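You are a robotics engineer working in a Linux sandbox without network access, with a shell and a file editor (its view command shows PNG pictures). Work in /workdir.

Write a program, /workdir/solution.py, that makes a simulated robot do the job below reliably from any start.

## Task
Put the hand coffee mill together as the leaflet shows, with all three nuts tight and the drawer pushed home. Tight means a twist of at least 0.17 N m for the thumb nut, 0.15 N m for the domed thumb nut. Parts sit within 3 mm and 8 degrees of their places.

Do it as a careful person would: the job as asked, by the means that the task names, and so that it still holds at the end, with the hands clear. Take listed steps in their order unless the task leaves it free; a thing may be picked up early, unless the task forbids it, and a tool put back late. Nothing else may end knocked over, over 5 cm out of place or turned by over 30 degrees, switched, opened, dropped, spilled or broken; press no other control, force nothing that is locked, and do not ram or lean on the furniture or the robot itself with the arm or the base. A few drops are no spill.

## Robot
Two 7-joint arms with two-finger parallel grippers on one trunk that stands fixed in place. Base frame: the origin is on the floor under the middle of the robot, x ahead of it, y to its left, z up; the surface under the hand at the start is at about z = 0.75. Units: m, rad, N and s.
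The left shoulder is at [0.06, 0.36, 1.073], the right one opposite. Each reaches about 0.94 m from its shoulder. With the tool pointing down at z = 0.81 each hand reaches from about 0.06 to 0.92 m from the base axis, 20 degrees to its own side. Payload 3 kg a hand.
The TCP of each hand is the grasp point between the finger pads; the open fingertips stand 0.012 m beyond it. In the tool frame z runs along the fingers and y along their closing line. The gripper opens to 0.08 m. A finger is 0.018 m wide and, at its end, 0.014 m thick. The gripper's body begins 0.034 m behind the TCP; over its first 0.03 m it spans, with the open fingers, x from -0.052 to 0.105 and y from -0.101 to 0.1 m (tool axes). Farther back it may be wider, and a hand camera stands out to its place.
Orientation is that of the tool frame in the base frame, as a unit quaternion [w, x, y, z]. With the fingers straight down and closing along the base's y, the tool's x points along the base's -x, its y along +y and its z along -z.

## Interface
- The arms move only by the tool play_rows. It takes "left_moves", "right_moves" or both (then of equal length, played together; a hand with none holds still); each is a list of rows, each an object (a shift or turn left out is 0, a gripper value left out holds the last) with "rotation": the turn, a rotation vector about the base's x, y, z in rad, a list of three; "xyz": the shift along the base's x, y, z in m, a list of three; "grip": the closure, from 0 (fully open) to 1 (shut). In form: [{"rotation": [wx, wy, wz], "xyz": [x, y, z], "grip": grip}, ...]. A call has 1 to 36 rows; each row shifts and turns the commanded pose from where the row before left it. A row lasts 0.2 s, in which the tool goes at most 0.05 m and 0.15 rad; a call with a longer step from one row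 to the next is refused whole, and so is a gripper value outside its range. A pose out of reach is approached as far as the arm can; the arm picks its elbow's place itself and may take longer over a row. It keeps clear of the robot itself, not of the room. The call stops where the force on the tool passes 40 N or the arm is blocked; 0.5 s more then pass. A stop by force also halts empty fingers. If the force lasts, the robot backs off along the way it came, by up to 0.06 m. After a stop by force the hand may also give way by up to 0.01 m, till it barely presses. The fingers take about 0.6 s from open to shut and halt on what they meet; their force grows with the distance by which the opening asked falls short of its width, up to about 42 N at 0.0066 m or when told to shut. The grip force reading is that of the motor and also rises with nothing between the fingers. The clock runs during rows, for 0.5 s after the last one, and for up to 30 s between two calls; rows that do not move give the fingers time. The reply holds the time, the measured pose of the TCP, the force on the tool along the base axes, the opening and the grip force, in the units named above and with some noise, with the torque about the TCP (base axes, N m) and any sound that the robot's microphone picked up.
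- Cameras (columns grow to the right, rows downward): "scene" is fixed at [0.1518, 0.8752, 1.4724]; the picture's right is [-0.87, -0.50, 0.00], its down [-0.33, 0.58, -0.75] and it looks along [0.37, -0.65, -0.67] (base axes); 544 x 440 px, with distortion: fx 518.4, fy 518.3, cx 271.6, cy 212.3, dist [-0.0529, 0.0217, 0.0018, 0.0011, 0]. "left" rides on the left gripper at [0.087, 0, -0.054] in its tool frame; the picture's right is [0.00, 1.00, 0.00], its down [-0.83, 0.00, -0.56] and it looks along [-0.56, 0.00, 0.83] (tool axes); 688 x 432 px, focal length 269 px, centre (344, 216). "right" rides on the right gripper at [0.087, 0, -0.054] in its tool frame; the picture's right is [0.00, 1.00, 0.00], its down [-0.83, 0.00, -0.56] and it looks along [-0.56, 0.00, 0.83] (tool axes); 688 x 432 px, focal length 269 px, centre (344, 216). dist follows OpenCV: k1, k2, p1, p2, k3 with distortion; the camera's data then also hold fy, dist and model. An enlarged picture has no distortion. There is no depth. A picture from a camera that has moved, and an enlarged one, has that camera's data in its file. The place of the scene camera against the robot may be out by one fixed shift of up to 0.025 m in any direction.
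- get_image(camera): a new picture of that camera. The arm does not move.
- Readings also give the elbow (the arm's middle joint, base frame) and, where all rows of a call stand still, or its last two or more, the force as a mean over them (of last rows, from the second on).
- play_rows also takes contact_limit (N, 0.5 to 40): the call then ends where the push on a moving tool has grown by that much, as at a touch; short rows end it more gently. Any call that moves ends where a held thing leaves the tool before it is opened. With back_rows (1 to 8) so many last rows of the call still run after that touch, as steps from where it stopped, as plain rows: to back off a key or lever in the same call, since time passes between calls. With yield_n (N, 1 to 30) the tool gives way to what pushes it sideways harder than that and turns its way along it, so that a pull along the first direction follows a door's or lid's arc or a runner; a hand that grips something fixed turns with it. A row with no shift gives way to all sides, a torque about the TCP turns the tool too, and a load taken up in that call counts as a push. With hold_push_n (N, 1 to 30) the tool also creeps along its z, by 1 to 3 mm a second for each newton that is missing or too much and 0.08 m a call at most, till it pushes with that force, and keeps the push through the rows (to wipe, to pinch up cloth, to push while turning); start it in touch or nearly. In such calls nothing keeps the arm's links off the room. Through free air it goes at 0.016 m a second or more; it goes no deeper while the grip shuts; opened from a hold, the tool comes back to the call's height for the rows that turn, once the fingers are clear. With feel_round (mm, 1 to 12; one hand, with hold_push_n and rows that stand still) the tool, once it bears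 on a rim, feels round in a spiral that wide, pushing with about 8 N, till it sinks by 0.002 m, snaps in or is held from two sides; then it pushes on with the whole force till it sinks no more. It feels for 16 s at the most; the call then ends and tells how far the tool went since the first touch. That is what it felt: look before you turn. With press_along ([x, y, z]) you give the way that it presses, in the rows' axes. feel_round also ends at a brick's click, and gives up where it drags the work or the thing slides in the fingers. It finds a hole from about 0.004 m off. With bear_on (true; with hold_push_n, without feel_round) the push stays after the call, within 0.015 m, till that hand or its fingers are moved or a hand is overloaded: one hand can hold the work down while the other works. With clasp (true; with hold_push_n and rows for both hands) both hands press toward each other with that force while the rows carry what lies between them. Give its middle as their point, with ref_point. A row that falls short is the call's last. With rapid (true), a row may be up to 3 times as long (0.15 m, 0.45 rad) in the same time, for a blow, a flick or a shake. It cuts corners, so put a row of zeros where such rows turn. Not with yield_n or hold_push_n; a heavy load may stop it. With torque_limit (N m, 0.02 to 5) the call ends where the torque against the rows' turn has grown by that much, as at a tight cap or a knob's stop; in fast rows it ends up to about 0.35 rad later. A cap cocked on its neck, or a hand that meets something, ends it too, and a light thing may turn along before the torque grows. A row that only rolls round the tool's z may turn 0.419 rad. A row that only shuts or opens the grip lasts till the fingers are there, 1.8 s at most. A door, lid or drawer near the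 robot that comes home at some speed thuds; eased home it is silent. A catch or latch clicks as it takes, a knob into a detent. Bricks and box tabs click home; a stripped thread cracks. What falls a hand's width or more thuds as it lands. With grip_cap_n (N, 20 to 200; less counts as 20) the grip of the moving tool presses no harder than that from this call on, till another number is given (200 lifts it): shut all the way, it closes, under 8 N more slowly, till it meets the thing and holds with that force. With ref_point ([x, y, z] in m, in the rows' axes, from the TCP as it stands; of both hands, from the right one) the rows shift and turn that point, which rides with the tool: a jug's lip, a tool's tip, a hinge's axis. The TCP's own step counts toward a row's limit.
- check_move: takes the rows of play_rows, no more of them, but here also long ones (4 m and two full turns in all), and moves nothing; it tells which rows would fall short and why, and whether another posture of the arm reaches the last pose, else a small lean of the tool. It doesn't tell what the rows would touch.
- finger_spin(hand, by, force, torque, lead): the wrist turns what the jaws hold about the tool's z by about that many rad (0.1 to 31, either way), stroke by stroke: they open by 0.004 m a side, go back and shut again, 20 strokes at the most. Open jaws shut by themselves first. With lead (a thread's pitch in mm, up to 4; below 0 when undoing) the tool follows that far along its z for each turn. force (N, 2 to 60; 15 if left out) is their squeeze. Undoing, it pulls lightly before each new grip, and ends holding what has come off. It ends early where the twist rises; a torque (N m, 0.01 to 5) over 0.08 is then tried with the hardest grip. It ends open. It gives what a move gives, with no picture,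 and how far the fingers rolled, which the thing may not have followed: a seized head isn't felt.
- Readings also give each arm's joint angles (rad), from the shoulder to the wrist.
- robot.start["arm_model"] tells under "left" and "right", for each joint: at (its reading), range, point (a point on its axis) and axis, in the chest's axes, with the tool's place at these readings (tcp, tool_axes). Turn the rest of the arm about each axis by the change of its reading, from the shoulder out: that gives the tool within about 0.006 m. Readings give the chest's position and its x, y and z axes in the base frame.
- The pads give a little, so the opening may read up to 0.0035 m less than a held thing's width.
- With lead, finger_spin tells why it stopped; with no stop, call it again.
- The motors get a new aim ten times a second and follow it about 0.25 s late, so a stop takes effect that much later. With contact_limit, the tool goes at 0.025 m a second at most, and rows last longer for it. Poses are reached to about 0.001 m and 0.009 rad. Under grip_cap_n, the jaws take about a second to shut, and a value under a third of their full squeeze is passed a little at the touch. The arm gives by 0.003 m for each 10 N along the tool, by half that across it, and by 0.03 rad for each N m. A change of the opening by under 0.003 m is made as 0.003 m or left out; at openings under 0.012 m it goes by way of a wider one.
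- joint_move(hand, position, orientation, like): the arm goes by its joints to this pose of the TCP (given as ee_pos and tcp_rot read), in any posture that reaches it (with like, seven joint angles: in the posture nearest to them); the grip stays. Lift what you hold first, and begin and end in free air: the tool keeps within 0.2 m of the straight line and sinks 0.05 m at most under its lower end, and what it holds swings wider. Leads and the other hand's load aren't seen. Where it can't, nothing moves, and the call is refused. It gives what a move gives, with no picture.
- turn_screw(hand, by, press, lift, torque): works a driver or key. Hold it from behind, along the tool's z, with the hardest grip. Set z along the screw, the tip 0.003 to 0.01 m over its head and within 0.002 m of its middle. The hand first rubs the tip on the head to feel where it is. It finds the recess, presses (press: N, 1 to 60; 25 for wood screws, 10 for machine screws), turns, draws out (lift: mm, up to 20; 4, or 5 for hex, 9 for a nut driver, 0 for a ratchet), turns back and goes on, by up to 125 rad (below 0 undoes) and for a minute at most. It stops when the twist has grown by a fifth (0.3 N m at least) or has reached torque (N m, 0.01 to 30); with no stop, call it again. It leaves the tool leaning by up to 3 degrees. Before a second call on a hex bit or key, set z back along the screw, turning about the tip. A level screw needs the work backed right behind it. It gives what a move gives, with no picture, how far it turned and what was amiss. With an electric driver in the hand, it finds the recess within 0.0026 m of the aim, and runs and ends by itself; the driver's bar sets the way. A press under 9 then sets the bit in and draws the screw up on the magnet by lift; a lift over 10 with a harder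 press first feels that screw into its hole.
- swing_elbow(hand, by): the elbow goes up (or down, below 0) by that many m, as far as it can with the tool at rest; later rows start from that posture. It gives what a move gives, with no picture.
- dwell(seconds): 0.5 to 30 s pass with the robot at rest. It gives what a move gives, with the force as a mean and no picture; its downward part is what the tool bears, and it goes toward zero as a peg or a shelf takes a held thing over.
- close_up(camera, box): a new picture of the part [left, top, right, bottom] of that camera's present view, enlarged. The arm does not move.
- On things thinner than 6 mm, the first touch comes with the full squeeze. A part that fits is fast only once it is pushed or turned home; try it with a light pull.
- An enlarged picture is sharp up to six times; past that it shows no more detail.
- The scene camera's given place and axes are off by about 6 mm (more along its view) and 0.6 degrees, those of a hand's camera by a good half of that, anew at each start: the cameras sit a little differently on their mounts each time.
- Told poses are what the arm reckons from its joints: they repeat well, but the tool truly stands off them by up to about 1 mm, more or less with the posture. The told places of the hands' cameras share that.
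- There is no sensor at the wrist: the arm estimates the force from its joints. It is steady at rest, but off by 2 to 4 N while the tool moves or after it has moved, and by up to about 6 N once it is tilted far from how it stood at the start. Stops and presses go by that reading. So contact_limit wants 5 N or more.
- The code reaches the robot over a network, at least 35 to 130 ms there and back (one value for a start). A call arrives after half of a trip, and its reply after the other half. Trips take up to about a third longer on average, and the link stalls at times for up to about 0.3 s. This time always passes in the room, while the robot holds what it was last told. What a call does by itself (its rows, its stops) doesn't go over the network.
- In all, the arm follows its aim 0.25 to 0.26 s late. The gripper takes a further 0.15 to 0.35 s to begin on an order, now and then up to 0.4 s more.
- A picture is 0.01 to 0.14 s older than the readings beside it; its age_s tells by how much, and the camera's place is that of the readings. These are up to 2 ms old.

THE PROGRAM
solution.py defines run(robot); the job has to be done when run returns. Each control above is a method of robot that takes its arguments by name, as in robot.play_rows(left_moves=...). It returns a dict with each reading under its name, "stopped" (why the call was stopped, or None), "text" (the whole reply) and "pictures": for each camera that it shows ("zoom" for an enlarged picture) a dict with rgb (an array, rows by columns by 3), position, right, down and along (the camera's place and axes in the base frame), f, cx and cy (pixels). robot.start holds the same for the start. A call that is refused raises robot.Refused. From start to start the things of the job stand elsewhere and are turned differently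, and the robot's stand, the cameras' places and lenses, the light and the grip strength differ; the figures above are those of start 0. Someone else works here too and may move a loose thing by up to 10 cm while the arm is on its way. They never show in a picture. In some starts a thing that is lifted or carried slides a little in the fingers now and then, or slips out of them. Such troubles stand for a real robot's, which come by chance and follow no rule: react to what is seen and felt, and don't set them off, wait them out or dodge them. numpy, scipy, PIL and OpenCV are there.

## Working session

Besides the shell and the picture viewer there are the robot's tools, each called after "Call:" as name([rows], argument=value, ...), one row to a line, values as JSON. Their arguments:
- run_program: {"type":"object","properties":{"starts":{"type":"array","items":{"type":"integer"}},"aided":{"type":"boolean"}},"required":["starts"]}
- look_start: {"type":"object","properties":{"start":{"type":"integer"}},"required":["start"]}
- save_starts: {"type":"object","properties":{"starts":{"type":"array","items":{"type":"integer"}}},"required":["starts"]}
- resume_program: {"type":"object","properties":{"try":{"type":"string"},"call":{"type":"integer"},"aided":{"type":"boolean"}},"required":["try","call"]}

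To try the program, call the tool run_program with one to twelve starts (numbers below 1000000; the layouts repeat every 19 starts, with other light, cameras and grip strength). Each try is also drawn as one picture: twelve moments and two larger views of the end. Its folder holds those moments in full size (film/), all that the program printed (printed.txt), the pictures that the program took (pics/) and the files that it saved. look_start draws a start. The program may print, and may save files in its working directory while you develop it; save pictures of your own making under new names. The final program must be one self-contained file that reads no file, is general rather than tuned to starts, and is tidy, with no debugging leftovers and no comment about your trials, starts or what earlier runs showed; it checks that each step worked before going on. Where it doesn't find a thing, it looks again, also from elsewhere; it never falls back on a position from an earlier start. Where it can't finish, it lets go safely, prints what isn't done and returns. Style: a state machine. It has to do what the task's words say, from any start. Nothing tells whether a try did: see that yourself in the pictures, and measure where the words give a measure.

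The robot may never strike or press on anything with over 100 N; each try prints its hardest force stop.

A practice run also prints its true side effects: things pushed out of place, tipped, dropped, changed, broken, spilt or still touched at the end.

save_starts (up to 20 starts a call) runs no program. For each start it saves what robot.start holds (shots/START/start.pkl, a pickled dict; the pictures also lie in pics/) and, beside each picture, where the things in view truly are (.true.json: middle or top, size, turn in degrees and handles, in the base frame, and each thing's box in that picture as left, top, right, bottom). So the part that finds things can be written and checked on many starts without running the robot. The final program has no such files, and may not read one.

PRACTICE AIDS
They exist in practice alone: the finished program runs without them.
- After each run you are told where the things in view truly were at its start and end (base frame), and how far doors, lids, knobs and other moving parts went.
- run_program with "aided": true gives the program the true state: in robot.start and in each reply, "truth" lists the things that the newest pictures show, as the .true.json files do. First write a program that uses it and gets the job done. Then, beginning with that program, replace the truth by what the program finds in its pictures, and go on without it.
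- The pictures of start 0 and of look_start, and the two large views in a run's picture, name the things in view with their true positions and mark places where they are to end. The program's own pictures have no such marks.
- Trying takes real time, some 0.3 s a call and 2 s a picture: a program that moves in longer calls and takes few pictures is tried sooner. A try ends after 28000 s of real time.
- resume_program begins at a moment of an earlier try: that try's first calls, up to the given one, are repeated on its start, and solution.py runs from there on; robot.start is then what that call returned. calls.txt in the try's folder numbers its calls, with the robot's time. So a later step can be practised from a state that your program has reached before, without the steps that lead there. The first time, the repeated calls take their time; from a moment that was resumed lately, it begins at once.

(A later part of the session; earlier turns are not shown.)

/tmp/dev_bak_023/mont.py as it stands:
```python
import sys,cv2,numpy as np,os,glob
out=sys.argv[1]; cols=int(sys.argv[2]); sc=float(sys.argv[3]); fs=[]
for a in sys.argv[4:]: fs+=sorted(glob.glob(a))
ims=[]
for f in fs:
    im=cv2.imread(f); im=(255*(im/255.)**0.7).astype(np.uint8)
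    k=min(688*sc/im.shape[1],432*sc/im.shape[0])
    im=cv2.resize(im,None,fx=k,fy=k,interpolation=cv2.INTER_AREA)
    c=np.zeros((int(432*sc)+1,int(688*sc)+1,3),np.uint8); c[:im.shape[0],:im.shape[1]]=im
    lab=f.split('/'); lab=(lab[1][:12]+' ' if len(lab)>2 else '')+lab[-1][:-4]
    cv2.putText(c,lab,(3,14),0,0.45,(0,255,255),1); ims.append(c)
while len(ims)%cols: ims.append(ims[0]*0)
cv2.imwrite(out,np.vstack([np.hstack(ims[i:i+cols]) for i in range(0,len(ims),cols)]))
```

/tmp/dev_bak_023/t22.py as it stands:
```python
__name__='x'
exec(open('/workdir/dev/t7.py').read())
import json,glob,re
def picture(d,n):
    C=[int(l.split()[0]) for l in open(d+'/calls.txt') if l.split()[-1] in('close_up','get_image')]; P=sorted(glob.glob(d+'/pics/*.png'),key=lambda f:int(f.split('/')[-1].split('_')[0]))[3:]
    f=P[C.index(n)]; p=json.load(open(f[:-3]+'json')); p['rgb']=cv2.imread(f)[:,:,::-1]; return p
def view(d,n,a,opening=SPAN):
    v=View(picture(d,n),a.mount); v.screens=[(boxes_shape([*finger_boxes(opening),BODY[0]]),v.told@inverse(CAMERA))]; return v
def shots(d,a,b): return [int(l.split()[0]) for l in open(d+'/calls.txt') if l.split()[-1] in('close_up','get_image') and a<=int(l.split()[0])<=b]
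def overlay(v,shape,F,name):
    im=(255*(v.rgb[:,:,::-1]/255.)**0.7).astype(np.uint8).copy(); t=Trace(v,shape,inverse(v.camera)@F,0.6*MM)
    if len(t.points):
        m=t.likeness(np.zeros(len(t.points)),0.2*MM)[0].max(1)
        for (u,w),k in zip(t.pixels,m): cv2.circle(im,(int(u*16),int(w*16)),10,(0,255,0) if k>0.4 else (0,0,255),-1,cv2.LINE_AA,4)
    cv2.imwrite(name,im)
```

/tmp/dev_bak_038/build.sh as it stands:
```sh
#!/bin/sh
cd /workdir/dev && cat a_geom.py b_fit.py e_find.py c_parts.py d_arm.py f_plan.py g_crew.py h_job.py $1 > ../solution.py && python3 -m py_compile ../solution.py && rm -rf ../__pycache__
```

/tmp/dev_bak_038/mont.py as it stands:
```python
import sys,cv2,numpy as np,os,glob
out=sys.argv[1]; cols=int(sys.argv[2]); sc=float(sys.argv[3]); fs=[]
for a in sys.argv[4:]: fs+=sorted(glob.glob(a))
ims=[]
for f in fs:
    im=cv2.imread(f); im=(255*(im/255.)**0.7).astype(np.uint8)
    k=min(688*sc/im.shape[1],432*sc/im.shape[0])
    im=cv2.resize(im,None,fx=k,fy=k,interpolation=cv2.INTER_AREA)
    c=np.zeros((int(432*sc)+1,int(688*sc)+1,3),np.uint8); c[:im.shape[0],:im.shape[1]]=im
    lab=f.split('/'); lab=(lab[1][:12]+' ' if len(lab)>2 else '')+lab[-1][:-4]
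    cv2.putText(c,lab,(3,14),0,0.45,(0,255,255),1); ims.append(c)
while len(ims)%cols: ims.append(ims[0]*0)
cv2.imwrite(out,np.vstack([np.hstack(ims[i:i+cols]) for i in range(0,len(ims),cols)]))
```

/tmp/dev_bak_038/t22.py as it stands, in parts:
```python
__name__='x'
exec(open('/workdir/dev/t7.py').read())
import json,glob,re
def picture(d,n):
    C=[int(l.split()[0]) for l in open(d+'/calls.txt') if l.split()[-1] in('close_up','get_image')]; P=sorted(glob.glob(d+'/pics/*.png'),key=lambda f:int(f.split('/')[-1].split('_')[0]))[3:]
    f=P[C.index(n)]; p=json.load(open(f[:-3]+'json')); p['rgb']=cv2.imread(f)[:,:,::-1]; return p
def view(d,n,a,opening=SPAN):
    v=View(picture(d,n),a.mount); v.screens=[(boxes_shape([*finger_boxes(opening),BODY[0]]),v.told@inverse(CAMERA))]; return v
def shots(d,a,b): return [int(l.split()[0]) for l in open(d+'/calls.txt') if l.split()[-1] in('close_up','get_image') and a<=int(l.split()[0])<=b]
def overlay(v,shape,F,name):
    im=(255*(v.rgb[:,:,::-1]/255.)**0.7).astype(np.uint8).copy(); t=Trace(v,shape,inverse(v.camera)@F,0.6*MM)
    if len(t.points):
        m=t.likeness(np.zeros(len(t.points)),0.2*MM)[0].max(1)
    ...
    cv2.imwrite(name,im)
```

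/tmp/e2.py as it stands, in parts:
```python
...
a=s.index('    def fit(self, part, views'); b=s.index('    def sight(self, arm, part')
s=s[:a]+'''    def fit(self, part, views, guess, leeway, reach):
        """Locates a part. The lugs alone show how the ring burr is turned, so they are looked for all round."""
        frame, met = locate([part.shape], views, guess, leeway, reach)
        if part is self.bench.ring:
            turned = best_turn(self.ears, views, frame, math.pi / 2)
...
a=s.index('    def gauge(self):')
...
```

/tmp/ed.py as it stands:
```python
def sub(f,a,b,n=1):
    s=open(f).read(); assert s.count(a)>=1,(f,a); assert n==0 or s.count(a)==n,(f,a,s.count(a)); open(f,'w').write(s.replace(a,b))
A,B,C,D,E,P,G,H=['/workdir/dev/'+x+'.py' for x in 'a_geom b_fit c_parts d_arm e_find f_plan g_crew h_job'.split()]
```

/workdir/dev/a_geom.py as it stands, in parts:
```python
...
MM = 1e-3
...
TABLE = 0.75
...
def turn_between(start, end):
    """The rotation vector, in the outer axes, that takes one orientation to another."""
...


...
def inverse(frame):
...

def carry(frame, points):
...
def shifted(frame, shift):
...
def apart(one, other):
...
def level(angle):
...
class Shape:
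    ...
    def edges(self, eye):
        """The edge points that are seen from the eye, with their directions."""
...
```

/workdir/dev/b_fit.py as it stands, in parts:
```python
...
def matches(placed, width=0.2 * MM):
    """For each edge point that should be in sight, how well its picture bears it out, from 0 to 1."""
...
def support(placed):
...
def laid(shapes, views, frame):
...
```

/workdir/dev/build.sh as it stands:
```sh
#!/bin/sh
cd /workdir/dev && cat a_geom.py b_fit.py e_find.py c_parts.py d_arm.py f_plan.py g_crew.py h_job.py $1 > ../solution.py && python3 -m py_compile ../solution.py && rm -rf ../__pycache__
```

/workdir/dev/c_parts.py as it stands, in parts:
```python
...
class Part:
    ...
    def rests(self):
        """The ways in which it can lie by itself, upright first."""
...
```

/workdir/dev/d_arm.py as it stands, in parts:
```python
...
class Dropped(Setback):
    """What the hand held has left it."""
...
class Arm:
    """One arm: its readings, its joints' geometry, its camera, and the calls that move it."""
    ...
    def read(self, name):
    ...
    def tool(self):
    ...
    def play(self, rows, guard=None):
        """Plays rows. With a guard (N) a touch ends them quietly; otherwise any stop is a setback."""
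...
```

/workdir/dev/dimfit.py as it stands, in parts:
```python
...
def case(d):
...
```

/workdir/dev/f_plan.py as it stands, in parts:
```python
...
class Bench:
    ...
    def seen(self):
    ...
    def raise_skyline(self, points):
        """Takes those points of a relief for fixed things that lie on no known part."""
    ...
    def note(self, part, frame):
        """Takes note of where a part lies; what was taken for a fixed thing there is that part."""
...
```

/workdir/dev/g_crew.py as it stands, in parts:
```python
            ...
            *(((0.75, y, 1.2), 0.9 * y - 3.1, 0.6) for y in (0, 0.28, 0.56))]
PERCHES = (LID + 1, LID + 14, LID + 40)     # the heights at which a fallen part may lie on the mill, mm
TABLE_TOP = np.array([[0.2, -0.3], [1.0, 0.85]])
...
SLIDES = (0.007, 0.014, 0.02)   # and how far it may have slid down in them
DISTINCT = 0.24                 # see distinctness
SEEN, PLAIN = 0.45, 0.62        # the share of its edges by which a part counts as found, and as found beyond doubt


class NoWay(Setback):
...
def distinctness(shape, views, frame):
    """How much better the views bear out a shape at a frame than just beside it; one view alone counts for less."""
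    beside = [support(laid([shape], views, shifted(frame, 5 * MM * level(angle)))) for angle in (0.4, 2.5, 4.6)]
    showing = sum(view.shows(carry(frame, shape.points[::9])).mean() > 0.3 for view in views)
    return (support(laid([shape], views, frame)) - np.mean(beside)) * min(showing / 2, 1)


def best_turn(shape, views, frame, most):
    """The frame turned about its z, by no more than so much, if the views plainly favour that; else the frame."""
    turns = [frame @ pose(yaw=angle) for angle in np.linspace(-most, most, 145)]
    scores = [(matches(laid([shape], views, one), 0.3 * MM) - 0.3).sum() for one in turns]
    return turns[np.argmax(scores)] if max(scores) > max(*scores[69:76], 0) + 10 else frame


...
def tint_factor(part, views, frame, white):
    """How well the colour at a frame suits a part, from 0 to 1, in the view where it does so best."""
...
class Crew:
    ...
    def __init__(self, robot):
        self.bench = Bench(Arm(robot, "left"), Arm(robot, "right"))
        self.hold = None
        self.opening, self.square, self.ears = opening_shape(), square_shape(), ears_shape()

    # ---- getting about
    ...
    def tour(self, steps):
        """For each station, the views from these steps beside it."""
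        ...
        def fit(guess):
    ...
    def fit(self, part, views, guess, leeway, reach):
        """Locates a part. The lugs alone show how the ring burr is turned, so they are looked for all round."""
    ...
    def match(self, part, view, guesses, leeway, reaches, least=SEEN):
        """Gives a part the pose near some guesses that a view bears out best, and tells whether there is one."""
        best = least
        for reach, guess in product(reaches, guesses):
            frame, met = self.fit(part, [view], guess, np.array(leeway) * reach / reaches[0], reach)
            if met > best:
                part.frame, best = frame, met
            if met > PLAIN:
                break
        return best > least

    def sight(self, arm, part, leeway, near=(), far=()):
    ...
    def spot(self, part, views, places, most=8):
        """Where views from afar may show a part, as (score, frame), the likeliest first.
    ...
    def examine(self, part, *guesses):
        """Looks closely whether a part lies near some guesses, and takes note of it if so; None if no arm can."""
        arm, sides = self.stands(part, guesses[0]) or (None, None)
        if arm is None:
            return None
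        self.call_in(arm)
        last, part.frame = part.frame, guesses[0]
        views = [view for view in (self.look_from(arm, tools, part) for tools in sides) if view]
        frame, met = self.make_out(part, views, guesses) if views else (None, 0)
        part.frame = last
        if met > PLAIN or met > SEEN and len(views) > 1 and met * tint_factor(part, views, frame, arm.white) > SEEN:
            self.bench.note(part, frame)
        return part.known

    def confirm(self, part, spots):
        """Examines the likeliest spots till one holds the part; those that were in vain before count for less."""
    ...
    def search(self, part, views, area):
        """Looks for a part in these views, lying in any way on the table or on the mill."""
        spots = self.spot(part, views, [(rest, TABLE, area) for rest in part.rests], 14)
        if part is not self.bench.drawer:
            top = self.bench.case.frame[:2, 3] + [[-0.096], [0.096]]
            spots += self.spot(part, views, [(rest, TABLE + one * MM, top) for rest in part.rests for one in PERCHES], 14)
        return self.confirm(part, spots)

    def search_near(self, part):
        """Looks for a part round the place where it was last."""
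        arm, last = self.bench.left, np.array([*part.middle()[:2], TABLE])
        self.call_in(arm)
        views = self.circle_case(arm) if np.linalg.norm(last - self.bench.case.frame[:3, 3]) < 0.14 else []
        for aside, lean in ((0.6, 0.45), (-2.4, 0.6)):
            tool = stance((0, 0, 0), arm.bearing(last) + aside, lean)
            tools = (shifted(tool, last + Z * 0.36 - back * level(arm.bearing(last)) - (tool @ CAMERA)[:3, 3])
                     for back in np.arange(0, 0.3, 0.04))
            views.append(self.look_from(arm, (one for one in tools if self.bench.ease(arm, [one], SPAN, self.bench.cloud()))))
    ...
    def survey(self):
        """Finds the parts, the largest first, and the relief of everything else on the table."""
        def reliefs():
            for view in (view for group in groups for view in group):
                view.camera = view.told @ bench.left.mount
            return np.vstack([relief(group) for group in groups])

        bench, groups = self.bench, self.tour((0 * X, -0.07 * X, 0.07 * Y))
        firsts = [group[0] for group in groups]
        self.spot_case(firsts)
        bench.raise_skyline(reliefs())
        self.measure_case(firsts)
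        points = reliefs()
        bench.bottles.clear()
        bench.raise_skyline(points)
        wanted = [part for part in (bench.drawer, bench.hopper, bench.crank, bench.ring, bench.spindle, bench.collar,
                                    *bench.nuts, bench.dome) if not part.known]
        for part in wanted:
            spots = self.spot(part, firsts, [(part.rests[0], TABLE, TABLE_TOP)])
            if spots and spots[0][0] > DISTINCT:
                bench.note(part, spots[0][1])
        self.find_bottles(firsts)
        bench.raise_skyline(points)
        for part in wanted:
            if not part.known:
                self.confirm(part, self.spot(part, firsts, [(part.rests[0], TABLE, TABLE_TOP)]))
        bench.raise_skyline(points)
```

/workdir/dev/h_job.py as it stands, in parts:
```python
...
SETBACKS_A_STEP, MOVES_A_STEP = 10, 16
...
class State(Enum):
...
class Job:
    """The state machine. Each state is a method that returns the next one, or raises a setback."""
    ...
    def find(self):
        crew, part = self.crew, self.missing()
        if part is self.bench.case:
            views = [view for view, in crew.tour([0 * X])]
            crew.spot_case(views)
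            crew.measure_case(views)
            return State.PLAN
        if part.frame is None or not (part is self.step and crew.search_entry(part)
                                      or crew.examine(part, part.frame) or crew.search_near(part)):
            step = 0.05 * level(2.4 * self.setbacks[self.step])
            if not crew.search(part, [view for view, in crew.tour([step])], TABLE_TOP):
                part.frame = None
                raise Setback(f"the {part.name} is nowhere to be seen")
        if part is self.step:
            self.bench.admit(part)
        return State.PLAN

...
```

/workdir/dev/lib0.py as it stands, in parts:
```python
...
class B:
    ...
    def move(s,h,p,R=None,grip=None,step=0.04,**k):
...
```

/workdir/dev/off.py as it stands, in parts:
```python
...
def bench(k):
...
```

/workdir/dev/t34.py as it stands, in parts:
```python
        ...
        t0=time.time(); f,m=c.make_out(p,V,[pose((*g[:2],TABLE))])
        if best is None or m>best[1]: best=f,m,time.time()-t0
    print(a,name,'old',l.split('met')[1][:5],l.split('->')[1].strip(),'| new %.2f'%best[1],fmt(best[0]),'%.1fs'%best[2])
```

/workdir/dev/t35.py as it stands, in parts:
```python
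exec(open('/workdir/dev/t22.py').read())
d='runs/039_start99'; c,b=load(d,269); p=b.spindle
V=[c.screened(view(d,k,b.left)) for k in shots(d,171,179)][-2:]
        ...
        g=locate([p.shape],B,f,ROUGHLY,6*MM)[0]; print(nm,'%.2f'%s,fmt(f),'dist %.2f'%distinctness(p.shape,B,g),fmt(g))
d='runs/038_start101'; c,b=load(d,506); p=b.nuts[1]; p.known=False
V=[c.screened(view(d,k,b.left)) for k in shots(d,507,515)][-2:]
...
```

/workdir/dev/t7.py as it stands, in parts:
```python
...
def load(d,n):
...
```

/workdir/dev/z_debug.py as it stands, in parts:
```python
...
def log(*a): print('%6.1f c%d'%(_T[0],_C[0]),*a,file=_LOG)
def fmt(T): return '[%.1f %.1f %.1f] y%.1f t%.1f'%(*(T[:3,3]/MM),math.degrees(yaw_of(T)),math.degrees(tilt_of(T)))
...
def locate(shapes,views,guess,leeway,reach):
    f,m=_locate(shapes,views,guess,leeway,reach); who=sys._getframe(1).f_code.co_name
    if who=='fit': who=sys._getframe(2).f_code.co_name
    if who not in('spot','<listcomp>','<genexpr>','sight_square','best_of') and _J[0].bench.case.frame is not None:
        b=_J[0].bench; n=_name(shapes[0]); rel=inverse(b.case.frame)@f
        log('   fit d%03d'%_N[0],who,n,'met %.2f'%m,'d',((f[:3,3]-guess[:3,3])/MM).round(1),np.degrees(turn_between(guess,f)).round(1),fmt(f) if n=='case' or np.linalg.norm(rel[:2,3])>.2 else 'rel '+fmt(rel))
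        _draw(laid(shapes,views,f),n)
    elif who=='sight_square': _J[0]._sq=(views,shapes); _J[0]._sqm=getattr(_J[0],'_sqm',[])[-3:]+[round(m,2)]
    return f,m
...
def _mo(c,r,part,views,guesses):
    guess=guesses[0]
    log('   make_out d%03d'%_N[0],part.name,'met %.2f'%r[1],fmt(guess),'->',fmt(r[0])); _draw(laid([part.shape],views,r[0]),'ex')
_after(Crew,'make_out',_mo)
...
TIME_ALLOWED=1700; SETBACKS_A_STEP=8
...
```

```bash
cd /workdir && python3 - <<'E'
exec(open('/tmp/ed.py').read())
sub(G,'''PERCHES =''','''STEPS = (0 * X, -0.07 * X, 0.07 * Y)       # from a station to the places near it that give depth to its view
PERCHES =''')
sub(G,'''        self.hold = None
''','''        self.hold = None
        self.first_views, self.first_seen = [], []      # the views of the first survey, and the parts that it found
''')
sub(G,'''        if part is not self.bench.drawer:
            top = self.bench.case.frame[:2, 3] + [[-0.096], [0.096]]
            spots += self.spot(part, views, [(rest, TABLE + one * MM, top) for rest in part.rests for one in PERCHES], 14)
        return self.confirm(part, spots)
''','''        if part is not self.bench.drawer:
            top, around = (self.bench.case.frame[:2, 3] + [[-half], [half]] for half in (0.096, 0.168))
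            spots += self.spot(part, views, [(rest, TABLE + one * MM, top) for rest in part.rests for one in PERCHES], 14)
            spots += self.spot(part, views, [(lean, TABLE, around) for lean in part.leans])
        return self.confirm(part, spots)

    def search_table(self, part, attempt):
        """Looks for a part from all stations; if it has left its first place, only at what has changed since."""
        views = [view for view, in self.tour([STEPS[attempt % len(STEPS)]])]
        for view in views if part in self.first_seen else ():
            view.earlier = min(self.first_views, key=lambda one: apart(one.told, view.told))
            view.earlier.camera = view.earlier.told @ self.bench.left.mount
        return self.search(part, views, TABLE_TOP)
''')
sub(G,"self.tour((0 * X, -0.07 * X, 0.07 * Y))","self.tour(STEPS)")
sub(G,'''                self.confirm(part, self.spot(part, firsts, [(part.rests[0], TABLE, TABLE_TOP)]))
        bench.raise_skyline(points)
''','''                self.confirm(part, self.spot(part, firsts, [(part.rests[0], TABLE, TABLE_TOP)]))
        bench.raise_skyline(points)
        if not self.first_views:
            self.first_views, self.first_seen = sum(groups, []), bench.seen()
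''')
sub(H,"crew.tour([0 * X])","crew.tour(STEPS[:1])")
sub(H,'''            step = 0.05 * level(2.4 * self.setbacks[self.step])
            if not crew.search(part, [view for view, in crew.tour([step])], TABLE_TOP):
''','''            if not crew.search_table(part, self.setbacks[self.step]):
''')
sub(G,'''        best = least
        for reach, guess in product(reaches, guesses):
            frame, met = self.fit(part, [view], guess, np.array(leeway) * reach / reaches[0], reach)
            if met > best:
                part.frame, best = frame, met
            if met > PLAIN:
                break
        return best > least
''','''        best = least
        for reach, guess in product(reaches, guesses):
            frame, met = self.fit(part, [view], guess, np.array(leeway) * reach / reaches[0], reach)
            if met > best:
                part.frame, best = frame, met + BETTER
            if best > PLAIN + BETTER / 2:
                break
        return best > least
''')
sub(G,'''        """Gives a part the pose near some guesses that a view bears out best, and tells whether there is one."""''','''        """Gives a part the pose that a view bears out near some guesses, the likeliest first; tells if there is one."""''')
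sub(G,'''as found beyond doubt
''','''as found beyond doubt
BETTER = 0.08                   # how much more of them a less likely pose has to show
''')
s=open('dev/t35.py').read(); i=s.index("d='runs/039"); j=s.index("d='runs/038_start101'")
open('dev/t35.py','w').write((s[:i]+s[j:]).replace('load(d,506)','load(d,484)'))
E
OMP_NUM_THREADS=1 python3 dev/t35.py;  python3 dev/mont.py /tmp/m1.png 2 0.7 /tmp/o0.png /tmp/o1.png
```

```text
[623.2 615.5 769.1] yaw 79.8 tilt 122.98 0.43069887739016693 0.30013324922636986 [174, 283]
```

View /tmp/m1.png

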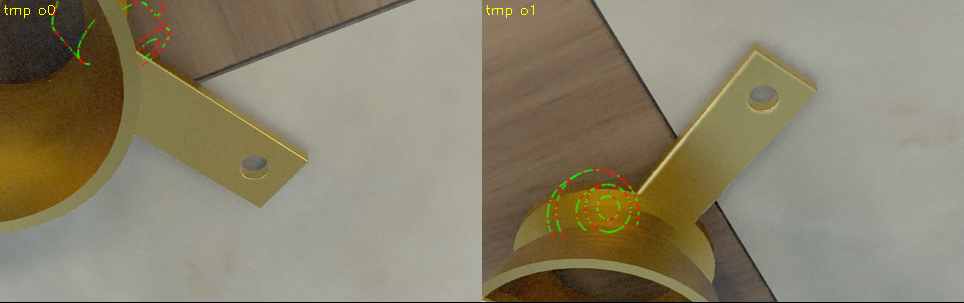

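```bash
cd /workdir && python3 - <<'E'
exec(open('/tmp/ed.py').read())
sub('dev/t34.py',"best=f,m,time.time()-t0","best=f,m,time.time()-t0,distinctness(p.shape,V,f)")
sub('dev/t34.py',"'%.1fs'%best[2])","'%.1fs dist %.2f'%best[2:])")
E
(OMP_NUM_THREADS=1 python3 dev/t34.py 039_start99:{179,85,107,196,200,216,220} 038_start99:{200,183,216,260,264} 037_start89:{433,442,491,515} 031_start89:545 > /tmp/a.txt &
OMP_NUM_THREADS=1 python3 dev/t34.py 038_start101:{182,515,432,476} 038_start94:{76,99} 031_start92:{593,752} 031_start84:{471,451} 031_start88:{51,188} 031_start83:51 031_start87:55 > /tmp/b.txt; wait); cat /tmp/a.txt /tmp/b.txt | sed 's/old \(.....\).*|/old \1 |/'
```

```text
039_start99:179 spindle old  0.27 | new 0.63 [651.4 401.4 751.8] yaw -18.4 tilt 39.67 3.6s dist 0.41
039_start99:85 spindle old  0.60 | new 0.60 [641.7 444.7 767.5] yaw 5.1 tilt 90.29 2.4s dist 0.38
039_start99:107 spindle old  0.57 | new 0.57 [635.7 631.5 768.7] yaw -85.5 tilt 97.12 2.4s dist 0.36
039_start99:196 spindle old  0.22 | new 0.31 [820.8 461.5 756.6] yaw -28.4 tilt 68.05 4.7s dist 0.14
039_start99:200 spindle old  0.32 | new 0.29 [813.9 492.3 768.2] yaw -148.6 tilt 97.26 4.6s dist 0.15
039_start99:216 spindle old  0.21 | new 0.24 [761.3 377.0 845.2] yaw -50.4 tilt 140.85 3.9s dist 0.07
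039_start99:220 spindle old  0.27 | new 0.33 [618.9 366.4 859.2] yaw 176.0 tilt 158.27 4.2s dist 0.05
038_start99:200 first thumb nut old  0.34 | new 0.70 [808.6 134.3 754.7] yaw 8.7 tilt 48.95 1.1s dist 0.50
038_start99:183 first thumb nut old  0.38 | new 0.50 [711.2 197.8 771.4] yaw -11.7 tilt 115.07 3.0s dist 0.13
038_start99:216 first thumb nut old  0.32 | new 0.65 [615.7 212.3 761.8] yaw -1.8 tilt 92.54 1.0s dist 0.23
038_start99:260 first thumb nut old  0.45 | new 0.00 [683.9 255.7 750.0] yaw 0.0 tilt 0.00 1.9s dist 0.00
038_start99:264 first thumb nut old  0.26 | new 0.44 [708.8 337.3 758.5] yaw 1.8 tilt 69.56 2.9s dist 0.13
037_start89:433 domed nut old  0.00 | new 0.60 [822.1 -82.0 749.8] yaw 0.0 tilt 0.47 1.8s dist 0.43
037_start89:442 domed nut old  0.41 | new 0.70 [598.6 253.4 763.0] yaw -86.2 tilt 94.62 0.8s dist 0.25
037_start89:491 domed nut old  0.41 | new 0.00 [669.2 206.5 750.0] yaw 0.0 tilt 0.00 2.1s dist 0.00
037_start89:515 domed nut old  0.42 | new 0.00 [730.5 214.2 750.0] yaw 0.0 tilt 0.00 2.3s dist 0.00
031_start89:545 crank old  0.65 | new 0.65 [404.8 209.0 763.4] yaw -82.5 tilt 161.43 2.1s dist 0.50
038_start101:182 second thumb nut old  0.59 | new 0.59 [396.5 319.0 770.5] yaw -165.7 tilt 179.70 2.1s dist 0.35
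038_start101:515 second thumb nut old  0.36 | new 0.43 [623.1 615.6 769.1] yaw 79.3 tilt 122.38 4.0s dist 0.06
038_start101:432 second thumb nut old  0.55 | new 0.55 [458.8 340.2 768.6] yaw 179.3 tilt 177.02 2.1s dist 0.31
038_start101:476 second thumb nut old  0.58 | new 0.58 [579.6 478.7 768.1] yaw 165.6 tilt 179.19 2.0s dist 0.29
038_start94:76 spindle old  0.61 | new 0.61 [499.5 385.9 768.1] yaw -1.7 tilt 97.59 2.4s dist 0.38
038_start94:99 spindle old  0.55 | new 0.55 [432.8 439.4 767.9] yaw -24.1 tilt 97.61 2.3s dist 0.39
031_start92:593 drawer old  0.68 | new 0.64 [612.8 182.9 759.3] yaw -2.2 tilt 8.00 2.7s dist 0.20
031_start92:752 drawer old  0.66 | new 0.66 [621.9 346.8 804.7] yaw -3.6 tilt 173.14 3.2s dist 0.14
031_start84:471 domed nut old  0.59 | new 0.59 [529.4 368.4 750.1] yaw -14.3 tilt 1.04 2.1s dist 0.38
031_start84:451 domed nut old  0.37 | new 0.90 [471.8 153.9 767.6] yaw 135.5 tilt 120.17 2.2s dist 0.00
031_start88:51 domed nut old  0.50 | new 0.51 [693.0 152.9 749.7] yaw 1.2 tilt 1.01 4.0s dist 0.32
031_start88:188 ring burr old  0.52 | new 0.37 [225.1 -211.4 785.5] yaw -107.1 tilt 116.30 25.4s dist 0.22
031_start83:51 domed nut old  0.54 | new 0.54 [661.5 424.6 749.2] yaw 14.3 tilt 1.17 1.8s dist 0.30
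031_start87:55 domed nut old  0.55 | new 0.55 [649.8 268.1 748.8] yaw 28.7 tilt 1.31 1.8s dist 0.37
```

```bash
cd /workdir && python3 - <<'E'
exec(open('/tmp/ed.py').read())
sub('dev/t34.py',"distinctness(p.shape,V,f)","distinctness(p.shape,V,f),len(matches(laid([p.shape],V,f)))/sum(len(p.shape.edges(carry(inverse(f),v.camera[:3,3]))[0]) for v in V)")
sub('dev/t34.py',"dist %.2f'","dist %.2f share %.2f'")
E
(OMP_NUM_THREADS=1 python3 dev/t34.py 039_start99:{179,85} 038_start99:{200,183,216} 037_start89:{433,442} 031_start89:545 > /tmp/a.txt &
OMP_NUM_THREADS=1 python3 dev/t34.py 038_start101:{182,515} 038_start94:{76,99} 031_start92:{593,752} 031_start84:451 031_start81:533 > /tmp/b.txt; wait); cat /tmp/a.txt /tmp/b.txt | sed 's/old \(.....\).*|/old \1 |/'
```

```text
039_start99:179 spindle old  0.27 | new 0.63 [651.4 401.4 751.8] yaw -18.4 tilt 39.67 3.5s dist 0.41 share 0.99
039_start99:85 spindle old  0.60 | new 0.60 [641.7 444.7 767.5] yaw 5.1 tilt 90.29 2.4s dist 0.38 share 0.87
038_start99:200 first thumb nut old  0.34 | new 0.70 [808.6 134.3 754.7] yaw 8.7 tilt 48.95 1.1s dist 0.50 share 0.91
038_start99:183 first thumb nut old  0.38 | new 0.50 [711.2 197.8 771.4] yaw -11.7 tilt 115.07 2.9s dist 0.13 share 0.30
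038_start99:216 first thumb nut old  0.32 | new 0.65 [615.7 212.3 761.8] yaw -1.8 tilt 92.54 0.9s dist 0.23 share 0.17
037_start89:433 domed nut old  0.00 | new 0.60 [822.1 -82.0 749.8] yaw 0.0 tilt 0.47 1.9s dist 0.43 share 1.00
037_start89:442 domed nut old  0.41 | new 0.70 [598.6 253.4 763.0] yaw -86.2 tilt 94.62 0.8s dist 0.25 share 0.26
031_start89:545 crank old  0.65 | new 0.65 [404.8 209.0 763.4] yaw -82.5 tilt 161.43 2.2s dist 0.50 share 0.98
038_start101:182 second thumb nut old  0.59 | new 0.59 [396.5 319.0 770.5] yaw -165.7 tilt 179.70 2.1s dist 0.35 share 0.92
038_start101:515 second thumb nut old  0.36 | new 0.43 [623.1 615.6 769.1] yaw 79.3 tilt 122.38 4.1s dist 0.06 share 0.59
038_start94:76 spindle old  0.61 | new 0.61 [499.5 385.9 768.1] yaw -1.7 tilt 97.59 2.7s dist 0.38 share 0.98
038_start94:99 spindle old  0.55 | new 0.55 [432.8 439.4 767.9] yaw -24.1 tilt 97.61 2.6s dist 0.39 share 0.96
031_start92:593 drawer old  0.68 | new 0.64 [612.8 182.9 759.3] yaw -2.2 tilt 8.00 2.7s dist 0.20 share 0.36
031_start92:752 drawer old  0.66 | new 0.66 [621.9 346.8 804.7] yaw -3.6 tilt 173.14 3.1s dist 0.14 share 0.34
031_start84:451 domed nut old  0.37 | new 0.90 [471.8 153.9 767.6] yaw 135.5 tilt 120.17 2.1s dist 0.00 share 0.15
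031_start81:533 drawer old  0.72 | new 0.72 [654.3 183.4 749.4] yaw 132.6 tilt 0.36 2.1s dist 0.53 share 0.98
```

```bash
cd /workdir && python3 - <<'E'
exec(open('/tmp/ed.py').read())
sub(G,'''def best_turn(''','''def evidence(shape, views, frame):
    """The length of the edges that the views show of a shape at a frame, over what they show just beside it."""
    here, *beside = (matches(laid([shape], views, shifted(frame, step))) for step in (0 * X, *BESIDE))
    return (here.sum() - len(here) * np.mean([one.sum() / max(len(one), 1) for one in beside])) * shape.spacing


def best_turn(''')
sub(G,'''    beside = [support(laid([shape], views, shifted(frame, 5 * MM * level(angle)))) for angle in (0.4, 2.5, 4.6)]
''','''    beside = [support(laid([shape], views, shifted(frame, step))) for step in BESIDE]
''')
sub(G,'''DISTINCT = 0.24                 # see distinctness
''','''BESIDE = [5 * MM * level(angle) for angle in (0.4, 2.5, 4.6)]
DISTINCT, EVIDENT = 0.24, 35 * MM       # see distinctness and evidence
''')
s=open('dev/t34.py').read()
s=s.replace("len(matches(laid([p.shape],V,f)))/sum(len(p.shape.edges(carry(inverse(f),v.camera[:3,3]))[0]) for v in V)","evidence(p.shape,V,f)/MM").replace('share %.2f','evid %.0f')
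open('dev/t34.py','w').write(s)
E
(OMP_NUM_THREADS=1 python3 dev/t34.py 039_start99:{179,85} 038_start99:{200,183,216,264} 037_start89:{433,442} 031_start84:372 031_start88:51 031_start83:51 > /tmp/a.txt &
OMP_NUM_THREADS=1 python3 dev/t34.py 038_start101:{182,515,432} 031_start92:{593,752} 031_start84:451 031_start88:188 > /tmp/b.txt; wait); cat /tmp/a.txt /tmp/b.txt | sed 's/old \(.....\).*|/old \1 |/'
```

```text
039_start99:179 spindle old  0.27 | new 0.63 [651.4 401.4 751.8] yaw -18.4 tilt 39.67 3.3s dist 0.41 evid 289
039_start99:85 spindle old  0.60 | new 0.60 [641.7 444.7 767.5] yaw 5.1 tilt 90.29 2.2s dist 0.38 evid 248
038_start99:200 first thumb nut old  0.34 | new 0.70 [808.6 134.3 754.7] yaw 8.7 tilt 48.95 1.1s dist 0.50 evid 210
038_start99:183 first thumb nut old  0.38 | new 0.50 [711.2 197.8 771.4] yaw -11.7 tilt 115.07 2.9s dist 0.13 evid 30
038_start99:216 first thumb nut old  0.32 | new 0.65 [615.7 212.3 761.8] yaw -1.8 tilt 92.54 0.9s dist 0.23 evid 32
038_start99:264 first thumb nut old  0.26 | new 0.44 [708.8 337.3 758.5] yaw 1.8 tilt 69.56 2.7s dist 0.13 evid 37
037_start89:433 domed nut old  0.00 | new 0.60 [822.1 -82.0 749.8] yaw 0.0 tilt 0.47 1.8s dist 0.43 evid 169
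037_start89:442 domed nut old  0.41 | new 0.70 [598.6 253.4 763.0] yaw -86.2 tilt 94.62 0.8s dist 0.25 evid 44
031_start84:372 collar old  0.85 | new 0.85 [343.0 28.7 750.7] yaw 0.0 tilt 0.38 0.1s dist 0.61 evid 373
031_start88:51 domed nut old  0.50 | new 0.51 [693.0 152.9 749.7] yaw 1.2 tilt 1.01 4.1s dist 0.32 evid 129
031_start83:51 domed nut old  0.54 | new 0.54 [661.5 424.6 749.2] yaw 14.3 tilt 1.17 2.0s dist 0.30 evid 109
038_start101:182 second thumb nut old  0.59 | new 0.59 [396.5 319.0 770.5] yaw -165.7 tilt 179.70 1.8s dist 0.35 evid 151
038_start101:515 second thumb nut old  0.36 | new 0.43 [623.1 615.6 769.1] yaw 79.3 tilt 122.38 3.6s dist 0.06 evid 15
038_start101:432 second thumb nut old  0.55 | new 0.55 [458.8 340.2 768.6] yaw 179.3 tilt 177.02 1.9s dist 0.31 evid 141
031_start92:593 drawer old  0.68 | new 0.64 [612.8 182.9 759.3] yaw -2.2 tilt 8.00 2.5s dist 0.20 evid 430
031_start92:752 drawer old  0.66 | new 0.66 [621.9 346.8 804.7] yaw -3.6 tilt 173.14 3.0s dist 0.14 evid 321
031_start84:451 domed nut old  0.37 | new 0.90 [471.8 153.9 767.6] yaw 135.5 tilt 120.17 2.2s dist 0.00 evid 37
031_start88:188 ring burr old  0.52 | new 0.37 [225.1 -211.4 785.5] yaw -107.1 tilt 116.30 25.0s dist 0.22 evid 168
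```

```bash
cd /workdir && python3 - <<'E'
exec(open('/tmp/ed.py').read())
sub(G,"DISTINCT, EVIDENT = 0.24, 35 * MM ","DISTINCT, EVIDENT = 0.24, 55 * MM ")
sub(G,'''        if met > PLAIN or met > SEEN and len(views) > 1 and met * tint_factor(part, views, frame, arm.white) > SEEN:
            self.bench.note(part, frame)
''','''        if (met > SEEN and evidence(part.shape, views, frame) > EVIDENT
                and (met > PLAIN or met * tint_factor(part, views, frame, arm.white) > SEEN)):
            self.bench.note(part, frame)
''')
sub('dev/z_debug.py',"'met %.2f'%r[1],","'met %.2f ev %.0f'%(r[1],evidence(part.shape,views,r[0])/MM),")
sub('dev/z_debug.py','''        log('   fit d%03d'%_N[0],who,''','''        if who=='match' and sys._getframe(2).f_locals['best']>m and sys._getframe(2).f_locals['guess'] is not sys._getframe(2).f_locals['guesses'][0]: return f,m
        log('   fit d%03d'%_N[0],who,''')
E
cat > dev/z_drop.py <<'E'

# ---- practice only: the hand lets go of parts in mid-way, to exercise the recovery; nuts are not tightened
_DROP={}; _RNG=[None]
_follow2=Arm.follow
def follow2(a,poses,*x,**k):
    j=_J[0]; h=j.crew.hold
    if _RNG[0] is None: _RNG[0]=np.random.default_rng(int(abs(j._start['left_ee_pos'][0]*1e4))+SEED)
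    if h and h.arm is a and j.move.fitting and len(poses)>5 and h.part not in _DROP and sys._getframe(2).f_code.co_name=='_travel'*0+'travel':
        _DROP[h.part]=1
        if _RNG[0].random()<CHANCE.get(h.part.name,0.6):
            n=int(_RNG[0].integers(2,len(poses)-1)); P=[a.tool,*poses[:n+1]]
            rows=[{"xyz":(q[:3,3]-p[:3,3]).tolist(),"rotation":turn_between(p,q).tolist()} for p,q in zip(P,P[1:])]
            rows[-3]['grip']=max(1-(h.width+0.008)/0.08,0); a.play(rows)
            log('   LET GO',h.part.name,'row',n,'of',len(poses),fmt(a.tool@inverse(h.grip))); raise Dropped('let go on purpose')
    _follow2(a,poses,*x,**k)
Arm.follow=follow2
def _tight(j): j.step.done=True; return State.PLAN
Job.tighten=_tight
SEED=0; CHANCE={}; TIME_ALLOWED=2300; _CAP[0]=2500; SETBACKS_A_STEP=7
E
sh dev/build.sh "z_debug.py z_drop.py" && sed -n '/def follow/,/def go/p' dev/d_arm.py
```

```text
    def follow(self, poses, opening=None, guard=None):
        poses = [self.tool, *poses]
        rows = [{"xyz": (b[:3, 3] - a[:3, 3]).tolist(), "rotation": turn_between(a, b).tolist()}
                for a, b in zip(poses[:-1], poses[1:])]
        if opening is not None:
            rows = rows or [{}]
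            rows[len(rows) // 3].update(self.grip_row(opening))
        self.play(rows, guard)

    def go(self, target):
```

Call:
run_program(starts=[200,201,202,203,204,205], aided=true)

```text
start 200: the program ran to its end; ended at 1258 s after 722 calls; force stops 0; side effects: none; picture: runs/040_start200/film.png
truly, at the start (base frame, m): mill case middle [0.477, 0.32, 0.802], turned 66.0 degrees; burr spindle middle [0.635, 0.338, 0.808], turned 35.0 degrees; ring burr middle [0.578, 0.495, 0.765], turned 65.0 degrees; hopper middle [0.567, 0.638, 0.777], turned 164.0 degrees; thrust collar middle [0.697, 0.328, 0.754], turned 158.0 degrees; crank middle [0.634, 0.175, 0.769], turned -64.0 degrees; grounds drawer middle [0.532, 0.03, 0.771], turned -81.0 degrees; thumb nut middle [0.406, 0.469, 0.759], turned 98.0 degrees; thumb nut middle [0.418, 0.158, 0.759], turned -83.0 degrees; domed thumb nut middle [0.696, 0.057, 0.76], turned 70.0 degrees; vanilla syrup middle [0.578, -0.115, 0.816], turned -84.0 degrees; mint syrup middle [0.508, -0.19, 0.816], turned -87.0 degrees; cherry syrup middle [0.668, -0.195, 0.816], turned -98.0 degrees
truly, at the end (base frame, m): mill case middle [0.477, 0.321, 0.802], turned 20.0 degrees; burr spindle middle [0.478, 0.322, 0.862], turned 70.0 degrees; ring burr middle [0.477, 0.322, 0.832], turned 21.0 degrees; hopper middle [0.478, 0.322, 0.864], turned -115.0 degrees; thrust collar middle [0.478, 0.322, 0.895], turned -176.0 degrees; crank middle [0.521, 0.307, 0.913], turned -20.0 degrees; grounds drawer middle [0.484, 0.303, 0.783], turned 20.0 degrees; thumb nut middle [0.443, 0.247, 0.856], turned 20.0 degrees; thumb nut middle [0.512, 0.396, 0.856], turned -143.0 degrees; domed thumb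 nut middle [0.479, 0.322, 0.925], turned 79.0 degrees; syrup stand middle [0.563, -0.38, 0.767], turned -90.0 degrees
spindle: let go on purpose
hopper: let go on purpose
first thumb nut: let go on purpose
second thumb nut: let go on purpose
crank: let go on purpose
crank: the part slipped out of the fingers
crank: the part slipped out of the fingers
domed nut: let go on purpose
drawer: let go on purpose
The mill is put together.

start 201: the program ran to its end; ended at 1166 s after 628 calls; force stops 1, the hardest at 40 N; side effects: none; picture: runs/040_start201/film.png
truly, at the start (base frame, m): mill case middle [0.501, 0.2, 0.802], turned -36.0 degrees; burr spindle middle [0.661, 0.185, 0.808], turned -13.0 degrees; ring burr middle [0.548, 0.358, 0.765], turned 151.0 degrees; hopper middle [0.648, 0.518, 0.777], turned 3.0 degrees; thrust collar middle [0.444, 0.381, 0.754], turned -127.0 degrees; crank middle [0.788, 0.001, 0.769], turned -2.0 degrees; grounds drawer middle [0.584, -0.015, 0.771], turned -28.0 degrees; thumb nut middle [0.711, 0.08, 0.759], turned -140.0 degrees; thumb nut middle [0.722, 0.281, 0.759], turned -88.0 degrees; domed thumb nut middle [0.65, 0.269, 0.76], turned 163.0 degrees; vanilla syrup middle [0.628, -0.165, 0.816], turned -84.0 degrees; mint syrup middle [0.558, -0.24, 0.816], turned -87.0 degrees; cherry syrup middle [0.718, -0.245, 0.816], turned -98.0 degrees
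truly, at the end (base frame, m): mill case middle [0.502, 0.199, 0.802], turned -36.0 degrees; burr spindle middle [0.5, 0.199, 0.863], turned -18.0 degrees; ring burr middle [0.501, 0.199, 0.832], turned 144.0 degrees; hopper middle [0.5, 0.199, 0.864], turned -171.0 degrees; crank middle [0.456, 0.213, 0.912], turned 162.0 degrees; grounds drawer middle [0.379, -0.101, 0.771], turned -28.0 degrees; thumb nut middle [0.42, 0.187, 0.856], turned 162.0 degrees
spindle: let go on purpose
hopper: let go on purpose
first thumb nut: let go on purpose
second thumb nut: let go on purpose
domed nut: let go on purpose
domed nut: the domed nut will not go in
domed nut: the left arm was stopped: stopped in row 1 (left hand): the force on the tool passed its limit at 40 N (the readings are from after the stop); the commanded pose is now the measured one
domed nut: the domed nut does not sit in its place
domed nut: the domed nut is nowhere to be seen
domed nut: the domed nut is nowhere to be seen
domed nut: the domed nut is nowhere to be seen
Not done: domed nut, drawer.

start 202: the program ran to its end; ended at 733 s after 286 calls; force stops 0; side effects: none; picture: runs/040_start202/film.png
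truly, at the start (base frame, m): mill case middle [0.674, 0.264, 0.802], turned -91.0 degrees; burr spindle middle [0.66, 0.425, 0.808], turned -68.0 degrees; ring burr middle [0.517, 0.307, 0.765], turned 50.0 degrees; hopper middle [0.47, 0.475, 0.777], turned -114.0 degrees; thrust collar middle [0.595, 0.62, 0.754], turned 26.0 degrees; crank middle [0.562, 0.144, 0.769], turned -174.0 degrees; grounds drawer middle [0.575, -0.048, 0.771], turned -110.0 degrees; thumb nut middle [0.618, 0.052, 0.759], turned -152.0 degrees; thumb nut middle [0.378, 0.188, 0.759], turned -50.0 degrees; domed thumb nut middle [0.693, 0.153, 0.76], turned 162.0 degrees; vanilla syrup middle [0.628, -0.165, 0.816], turned -84.0 degrees; mint syrup middle [0.558, -0.24, 0.816], turned -87.0 degrees; cherry syrup middle [0.718, -0.245, 0.816], turned -98.0 degrees
truly, at the end (base frame, m): mill case middle [0.674, 0.264, 0.802], turned -61.0 degrees; burr spindle middle [0.674, 0.264, 0.862], turned -84.0 degrees; ring burr middle [0.675, 0.264, 0.832], turned -61.0 degrees; hopper middle [0.583, 0.381, 0.823], turned -54.0 degrees; thrust collar middle [0.595, 0.62, 0.754], turned 26.0 degrees; crank middle [0.562, 0.144, 0.769], turned -174.0 degrees; grounds drawer middle [0.575, -0.048, 0.771], turned -110.0 degrees; thumb nut middle [0.618, 0.052, 0.759], turned -152.0 degrees; domed thumb nut middle [0.693, 0.153, 0.76], turned 162.0 degrees
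ring burr: let go on purpose
hopper: let go on purpose
hopper: the hopper is nowhere to be seen
hopper: the hopper is nowhere to be seen
hopper: the hopper is nowhere to be seen
hopper: the hopper is nowhere to be seen
hopper: the hopper is nowhere to be seen
hopper: the hopper is nowhere to be seen
Not done: hopper, first thumb nut, second thumb nut, collar, crank, domed nut, drawer.

start 203: the program ran to its end; ended at 501 s after 279 calls; force stops 0; side effects: none; picture: runs/040_start203/film.png
truly, at the start (base frame, m): mill case middle [0.662, 0.209, 0.802], turned -88.0 degrees; burr spindle middle [0.678, 0.533, 0.808], turned 12.0 degrees; ring burr middle [0.489, 0.223, 0.765], turned 159.0 degrees; hopper middle [0.594, 0.47, 0.777], turned 91.0 degrees; thrust collar middle [0.538, 0.296, 0.754], turned 52.0 degrees; crank middle [0.731, 0.03, 0.769], turned 79.0 degrees; grounds drawer middle [0.518, 0.02, 0.771], turned -78.0 degrees; thumb nut middle [0.544, 0.112, 0.759], turned 34.0 degrees; thumb nut middle [0.541, 0.349, 0.759], turned -90.0 degrees; domed thumb nut middle [0.822, -0.082, 0.76], turned 71.0 degrees; vanilla syrup middle [0.628, -0.165, 0.816], turned -84.0 degrees; mint syrup middle [0.558, -0.24, 0.816], turned -87.0 degrees; cherry syrup middle [0.718, -0.245, 0.816], turned -98.0 degrees
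truly, at the end (base frame, m): mill case middle [0.663, 0.209, 0.802], turned -58.0 degrees; burr spindle middle [0.663, 0.209, 0.862], turned -17.0 degrees; ring burr middle [0.663, 0.209, 0.832], turned -58.0 degrees; hopper middle [0.662, 0.208, 0.864], turned 167.0 degrees; thrust collar middle [0.538, 0.296, 0.754], turned 52.0 degrees; crank middle [0.731, 0.03, 0.769], turned 79.0 degrees; grounds drawer middle [0.518, 0.02, 0.771], turned -78.0 degrees; thumb nut middle [0.388, 0.198, 0.762], turned 126.0 degrees; thumb nut middle [0.541, 0.349, 0.759], turned -90.0 degrees; domed thumb nut middle [0.822, -0.082, 0.76], turned 71.0 degrees
ring burr: let go on purpose
first thumb nut: let go on purpose
first thumb nut: the right arm finds no way
first thumb nut: the right arm finds no way
first thumb nut: the right arm finds no way
first thumb nut: the right arm finds no way
first thumb nut: the right arm finds no way
first thumb nut: the right arm finds no way
Not done: first thumb nut, second thumb nut, collar, crank, domed nut, drawer.

start 204: the program ran to its end; ended at 1186 s after 560 calls; force stops 0; side effects: none; picture: runs/040_start204/film.png
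truly, at the start (base frame, m): mill case middle [0.663, 0.36, 0.802], turned -90.0 degrees; burr spindle middle [0.51, 0.443, 0.808], turned -137.0 degrees; ring burr middle [0.593, 0.218, 0.765], turned 131.0 degrees; hopper middle [0.62, 0.716, 0.777], turned 170.0 degrees; thrust collar middle [0.762, 0.514, 0.754], turned 95.0 degrees; crank middle [0.71, 0.212, 0.769], turned 165.0 degrees; grounds drawer middle [0.519, 0.042, 0.771], turned -180.0 degrees; thumb nut middle [0.496, 0.174, 0.759], turned 65.0 degrees; thumb nut middle [0.53, 0.371, 0.759], turned 117.0 degrees; domed thumb nut middle [0.424, 0.216, 0.76], turned 179.0 degrees; mint syrup middle [0.558, -0.14, 0.816], turned -87.0 degrees; vanilla syrup middle [0.628, -0.065, 0.816], turned -84.0 degrees
truly, at the end (base frame, m): mill case middle [0.663, 0.332, 0.802], turned -134.0 degrees; burr spindle middle [0.663, 0.332, 0.862], turned 168.0 degrees; ring burr middle [0.664, 0.331, 0.832], turned -133.0 degrees; hopper middle [0.663, 0.332, 0.864], turned 91.0 degrees; thrust collar middle [0.663, 0.332, 0.895], turned -43.0 degrees; crank middle [0.708, 0.322, 0.913], turned -11.0 degrees; grounds drawer middle [0.545, 0.38, 0.812], turned -134.0 degrees; thumb nut middle [0.662, 0.414, 0.856], turned 53.0 degrees; thumb nut middle [0.664, 0.25, 0.856], turned -165.0 degrees; domed thumb nut middle [0.663, 0.332, 0.925], turned 69.0 degrees
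spindle: let go on purpose
ring burr: let go on purpose
ring burr: no hand could take it as it lay
hopper: let go on purpose
domed nut: let go on purpose
drawer: let go on purpose
drawer: the drawer is nowhere to be seen
drawer: the drawer is nowhere to be seen
drawer: the drawer is nowhere to be seen
drawer: the drawer is nowhere to be seen
drawer: the drawer is nowhere to be seen
drawer: the drawer is nowhere to be seen
Not done: drawer.

start 205: the program ran to its end; ended at 1053 s after 535 calls; force stops 0; side effects: mill drawer is still touched; picture: runs/040_start205/film.png
truly, at the start (base frame, m): mill case middle [0.5, 0.075, 0.802], turned 10.0 degrees; burr spindle middle [0.612, 0.435, 0.808], turned -81.0 degrees; ring burr middle [0.539, 0.229, 0.765], turned 129.0 degrees; hopper middle [0.62, 0.652, 0.777], turned 57.0 degrees; thrust collar middle [0.706, 0.502, 0.754], turned -3.0 degrees; crank middle [0.73, 0.273, 0.769], turned -178.0 degrees; grounds drawer middle [0.779, 0.018, 0.771], turned -156.0 degrees; thumb nut middle [0.543, 0.474, 0.759], turned -63.0 degrees; thumb nut middle [0.714, 0.325, 0.759], turned -61.0 degrees; domed thumb nut middle [0.547, 0.372, 0.76], turned -132.0 degrees; vanilla syrup middle [0.678, -0.115, 0.816], turned -84.0 degrees; mint syrup middle [0.608, -0.19, 0.816], turned -87.0 degrees; cherry syrup middle [0.768, -0.195, 0.816], turned -98.0 degrees
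truly, at the end (base frame, m): mill case middle [0.5, 0.076, 0.802], turned -34.0 degrees; burr spindle middle [0.5, 0.075, 0.862], turned -70.0 degrees; ring burr middle [0.499, 0.075, 0.832], turned 147.0 degrees; hopper middle [0.5, 0.075, 0.864], turned 11.0 degrees; thrust collar middle [0.5, 0.075, 0.895], turned -58.0 degrees; crank middle [0.543, 0.09, 0.913], turned 20.0 degrees; grounds drawer middle [0.194, 0.046, 0.089], turned 38.0 degrees; thumb nut middle [0.419, 0.061, 0.856], turned -58.0 degrees; thumb nut middle [0.58, 0.091, 0.856], turned -65.0 degrees; domed thumb nut middle [0.501, 0.075, 0.925], turned -165.0 degrees
spindle: let go on purpose
second thumb nut: let go on purpose
collar: let go on purpose
drawer: let go on purpose
drawer: no hand could take it as it lay
drawer: the drawer is nowhere to be seen
drawer: the drawer is nowhere to be seen
drawer: the drawer is nowhere to be seen
drawer: the drawer is nowhere to be seen
drawer: the drawer is nowhere to be seen
Not done: drawer.
```

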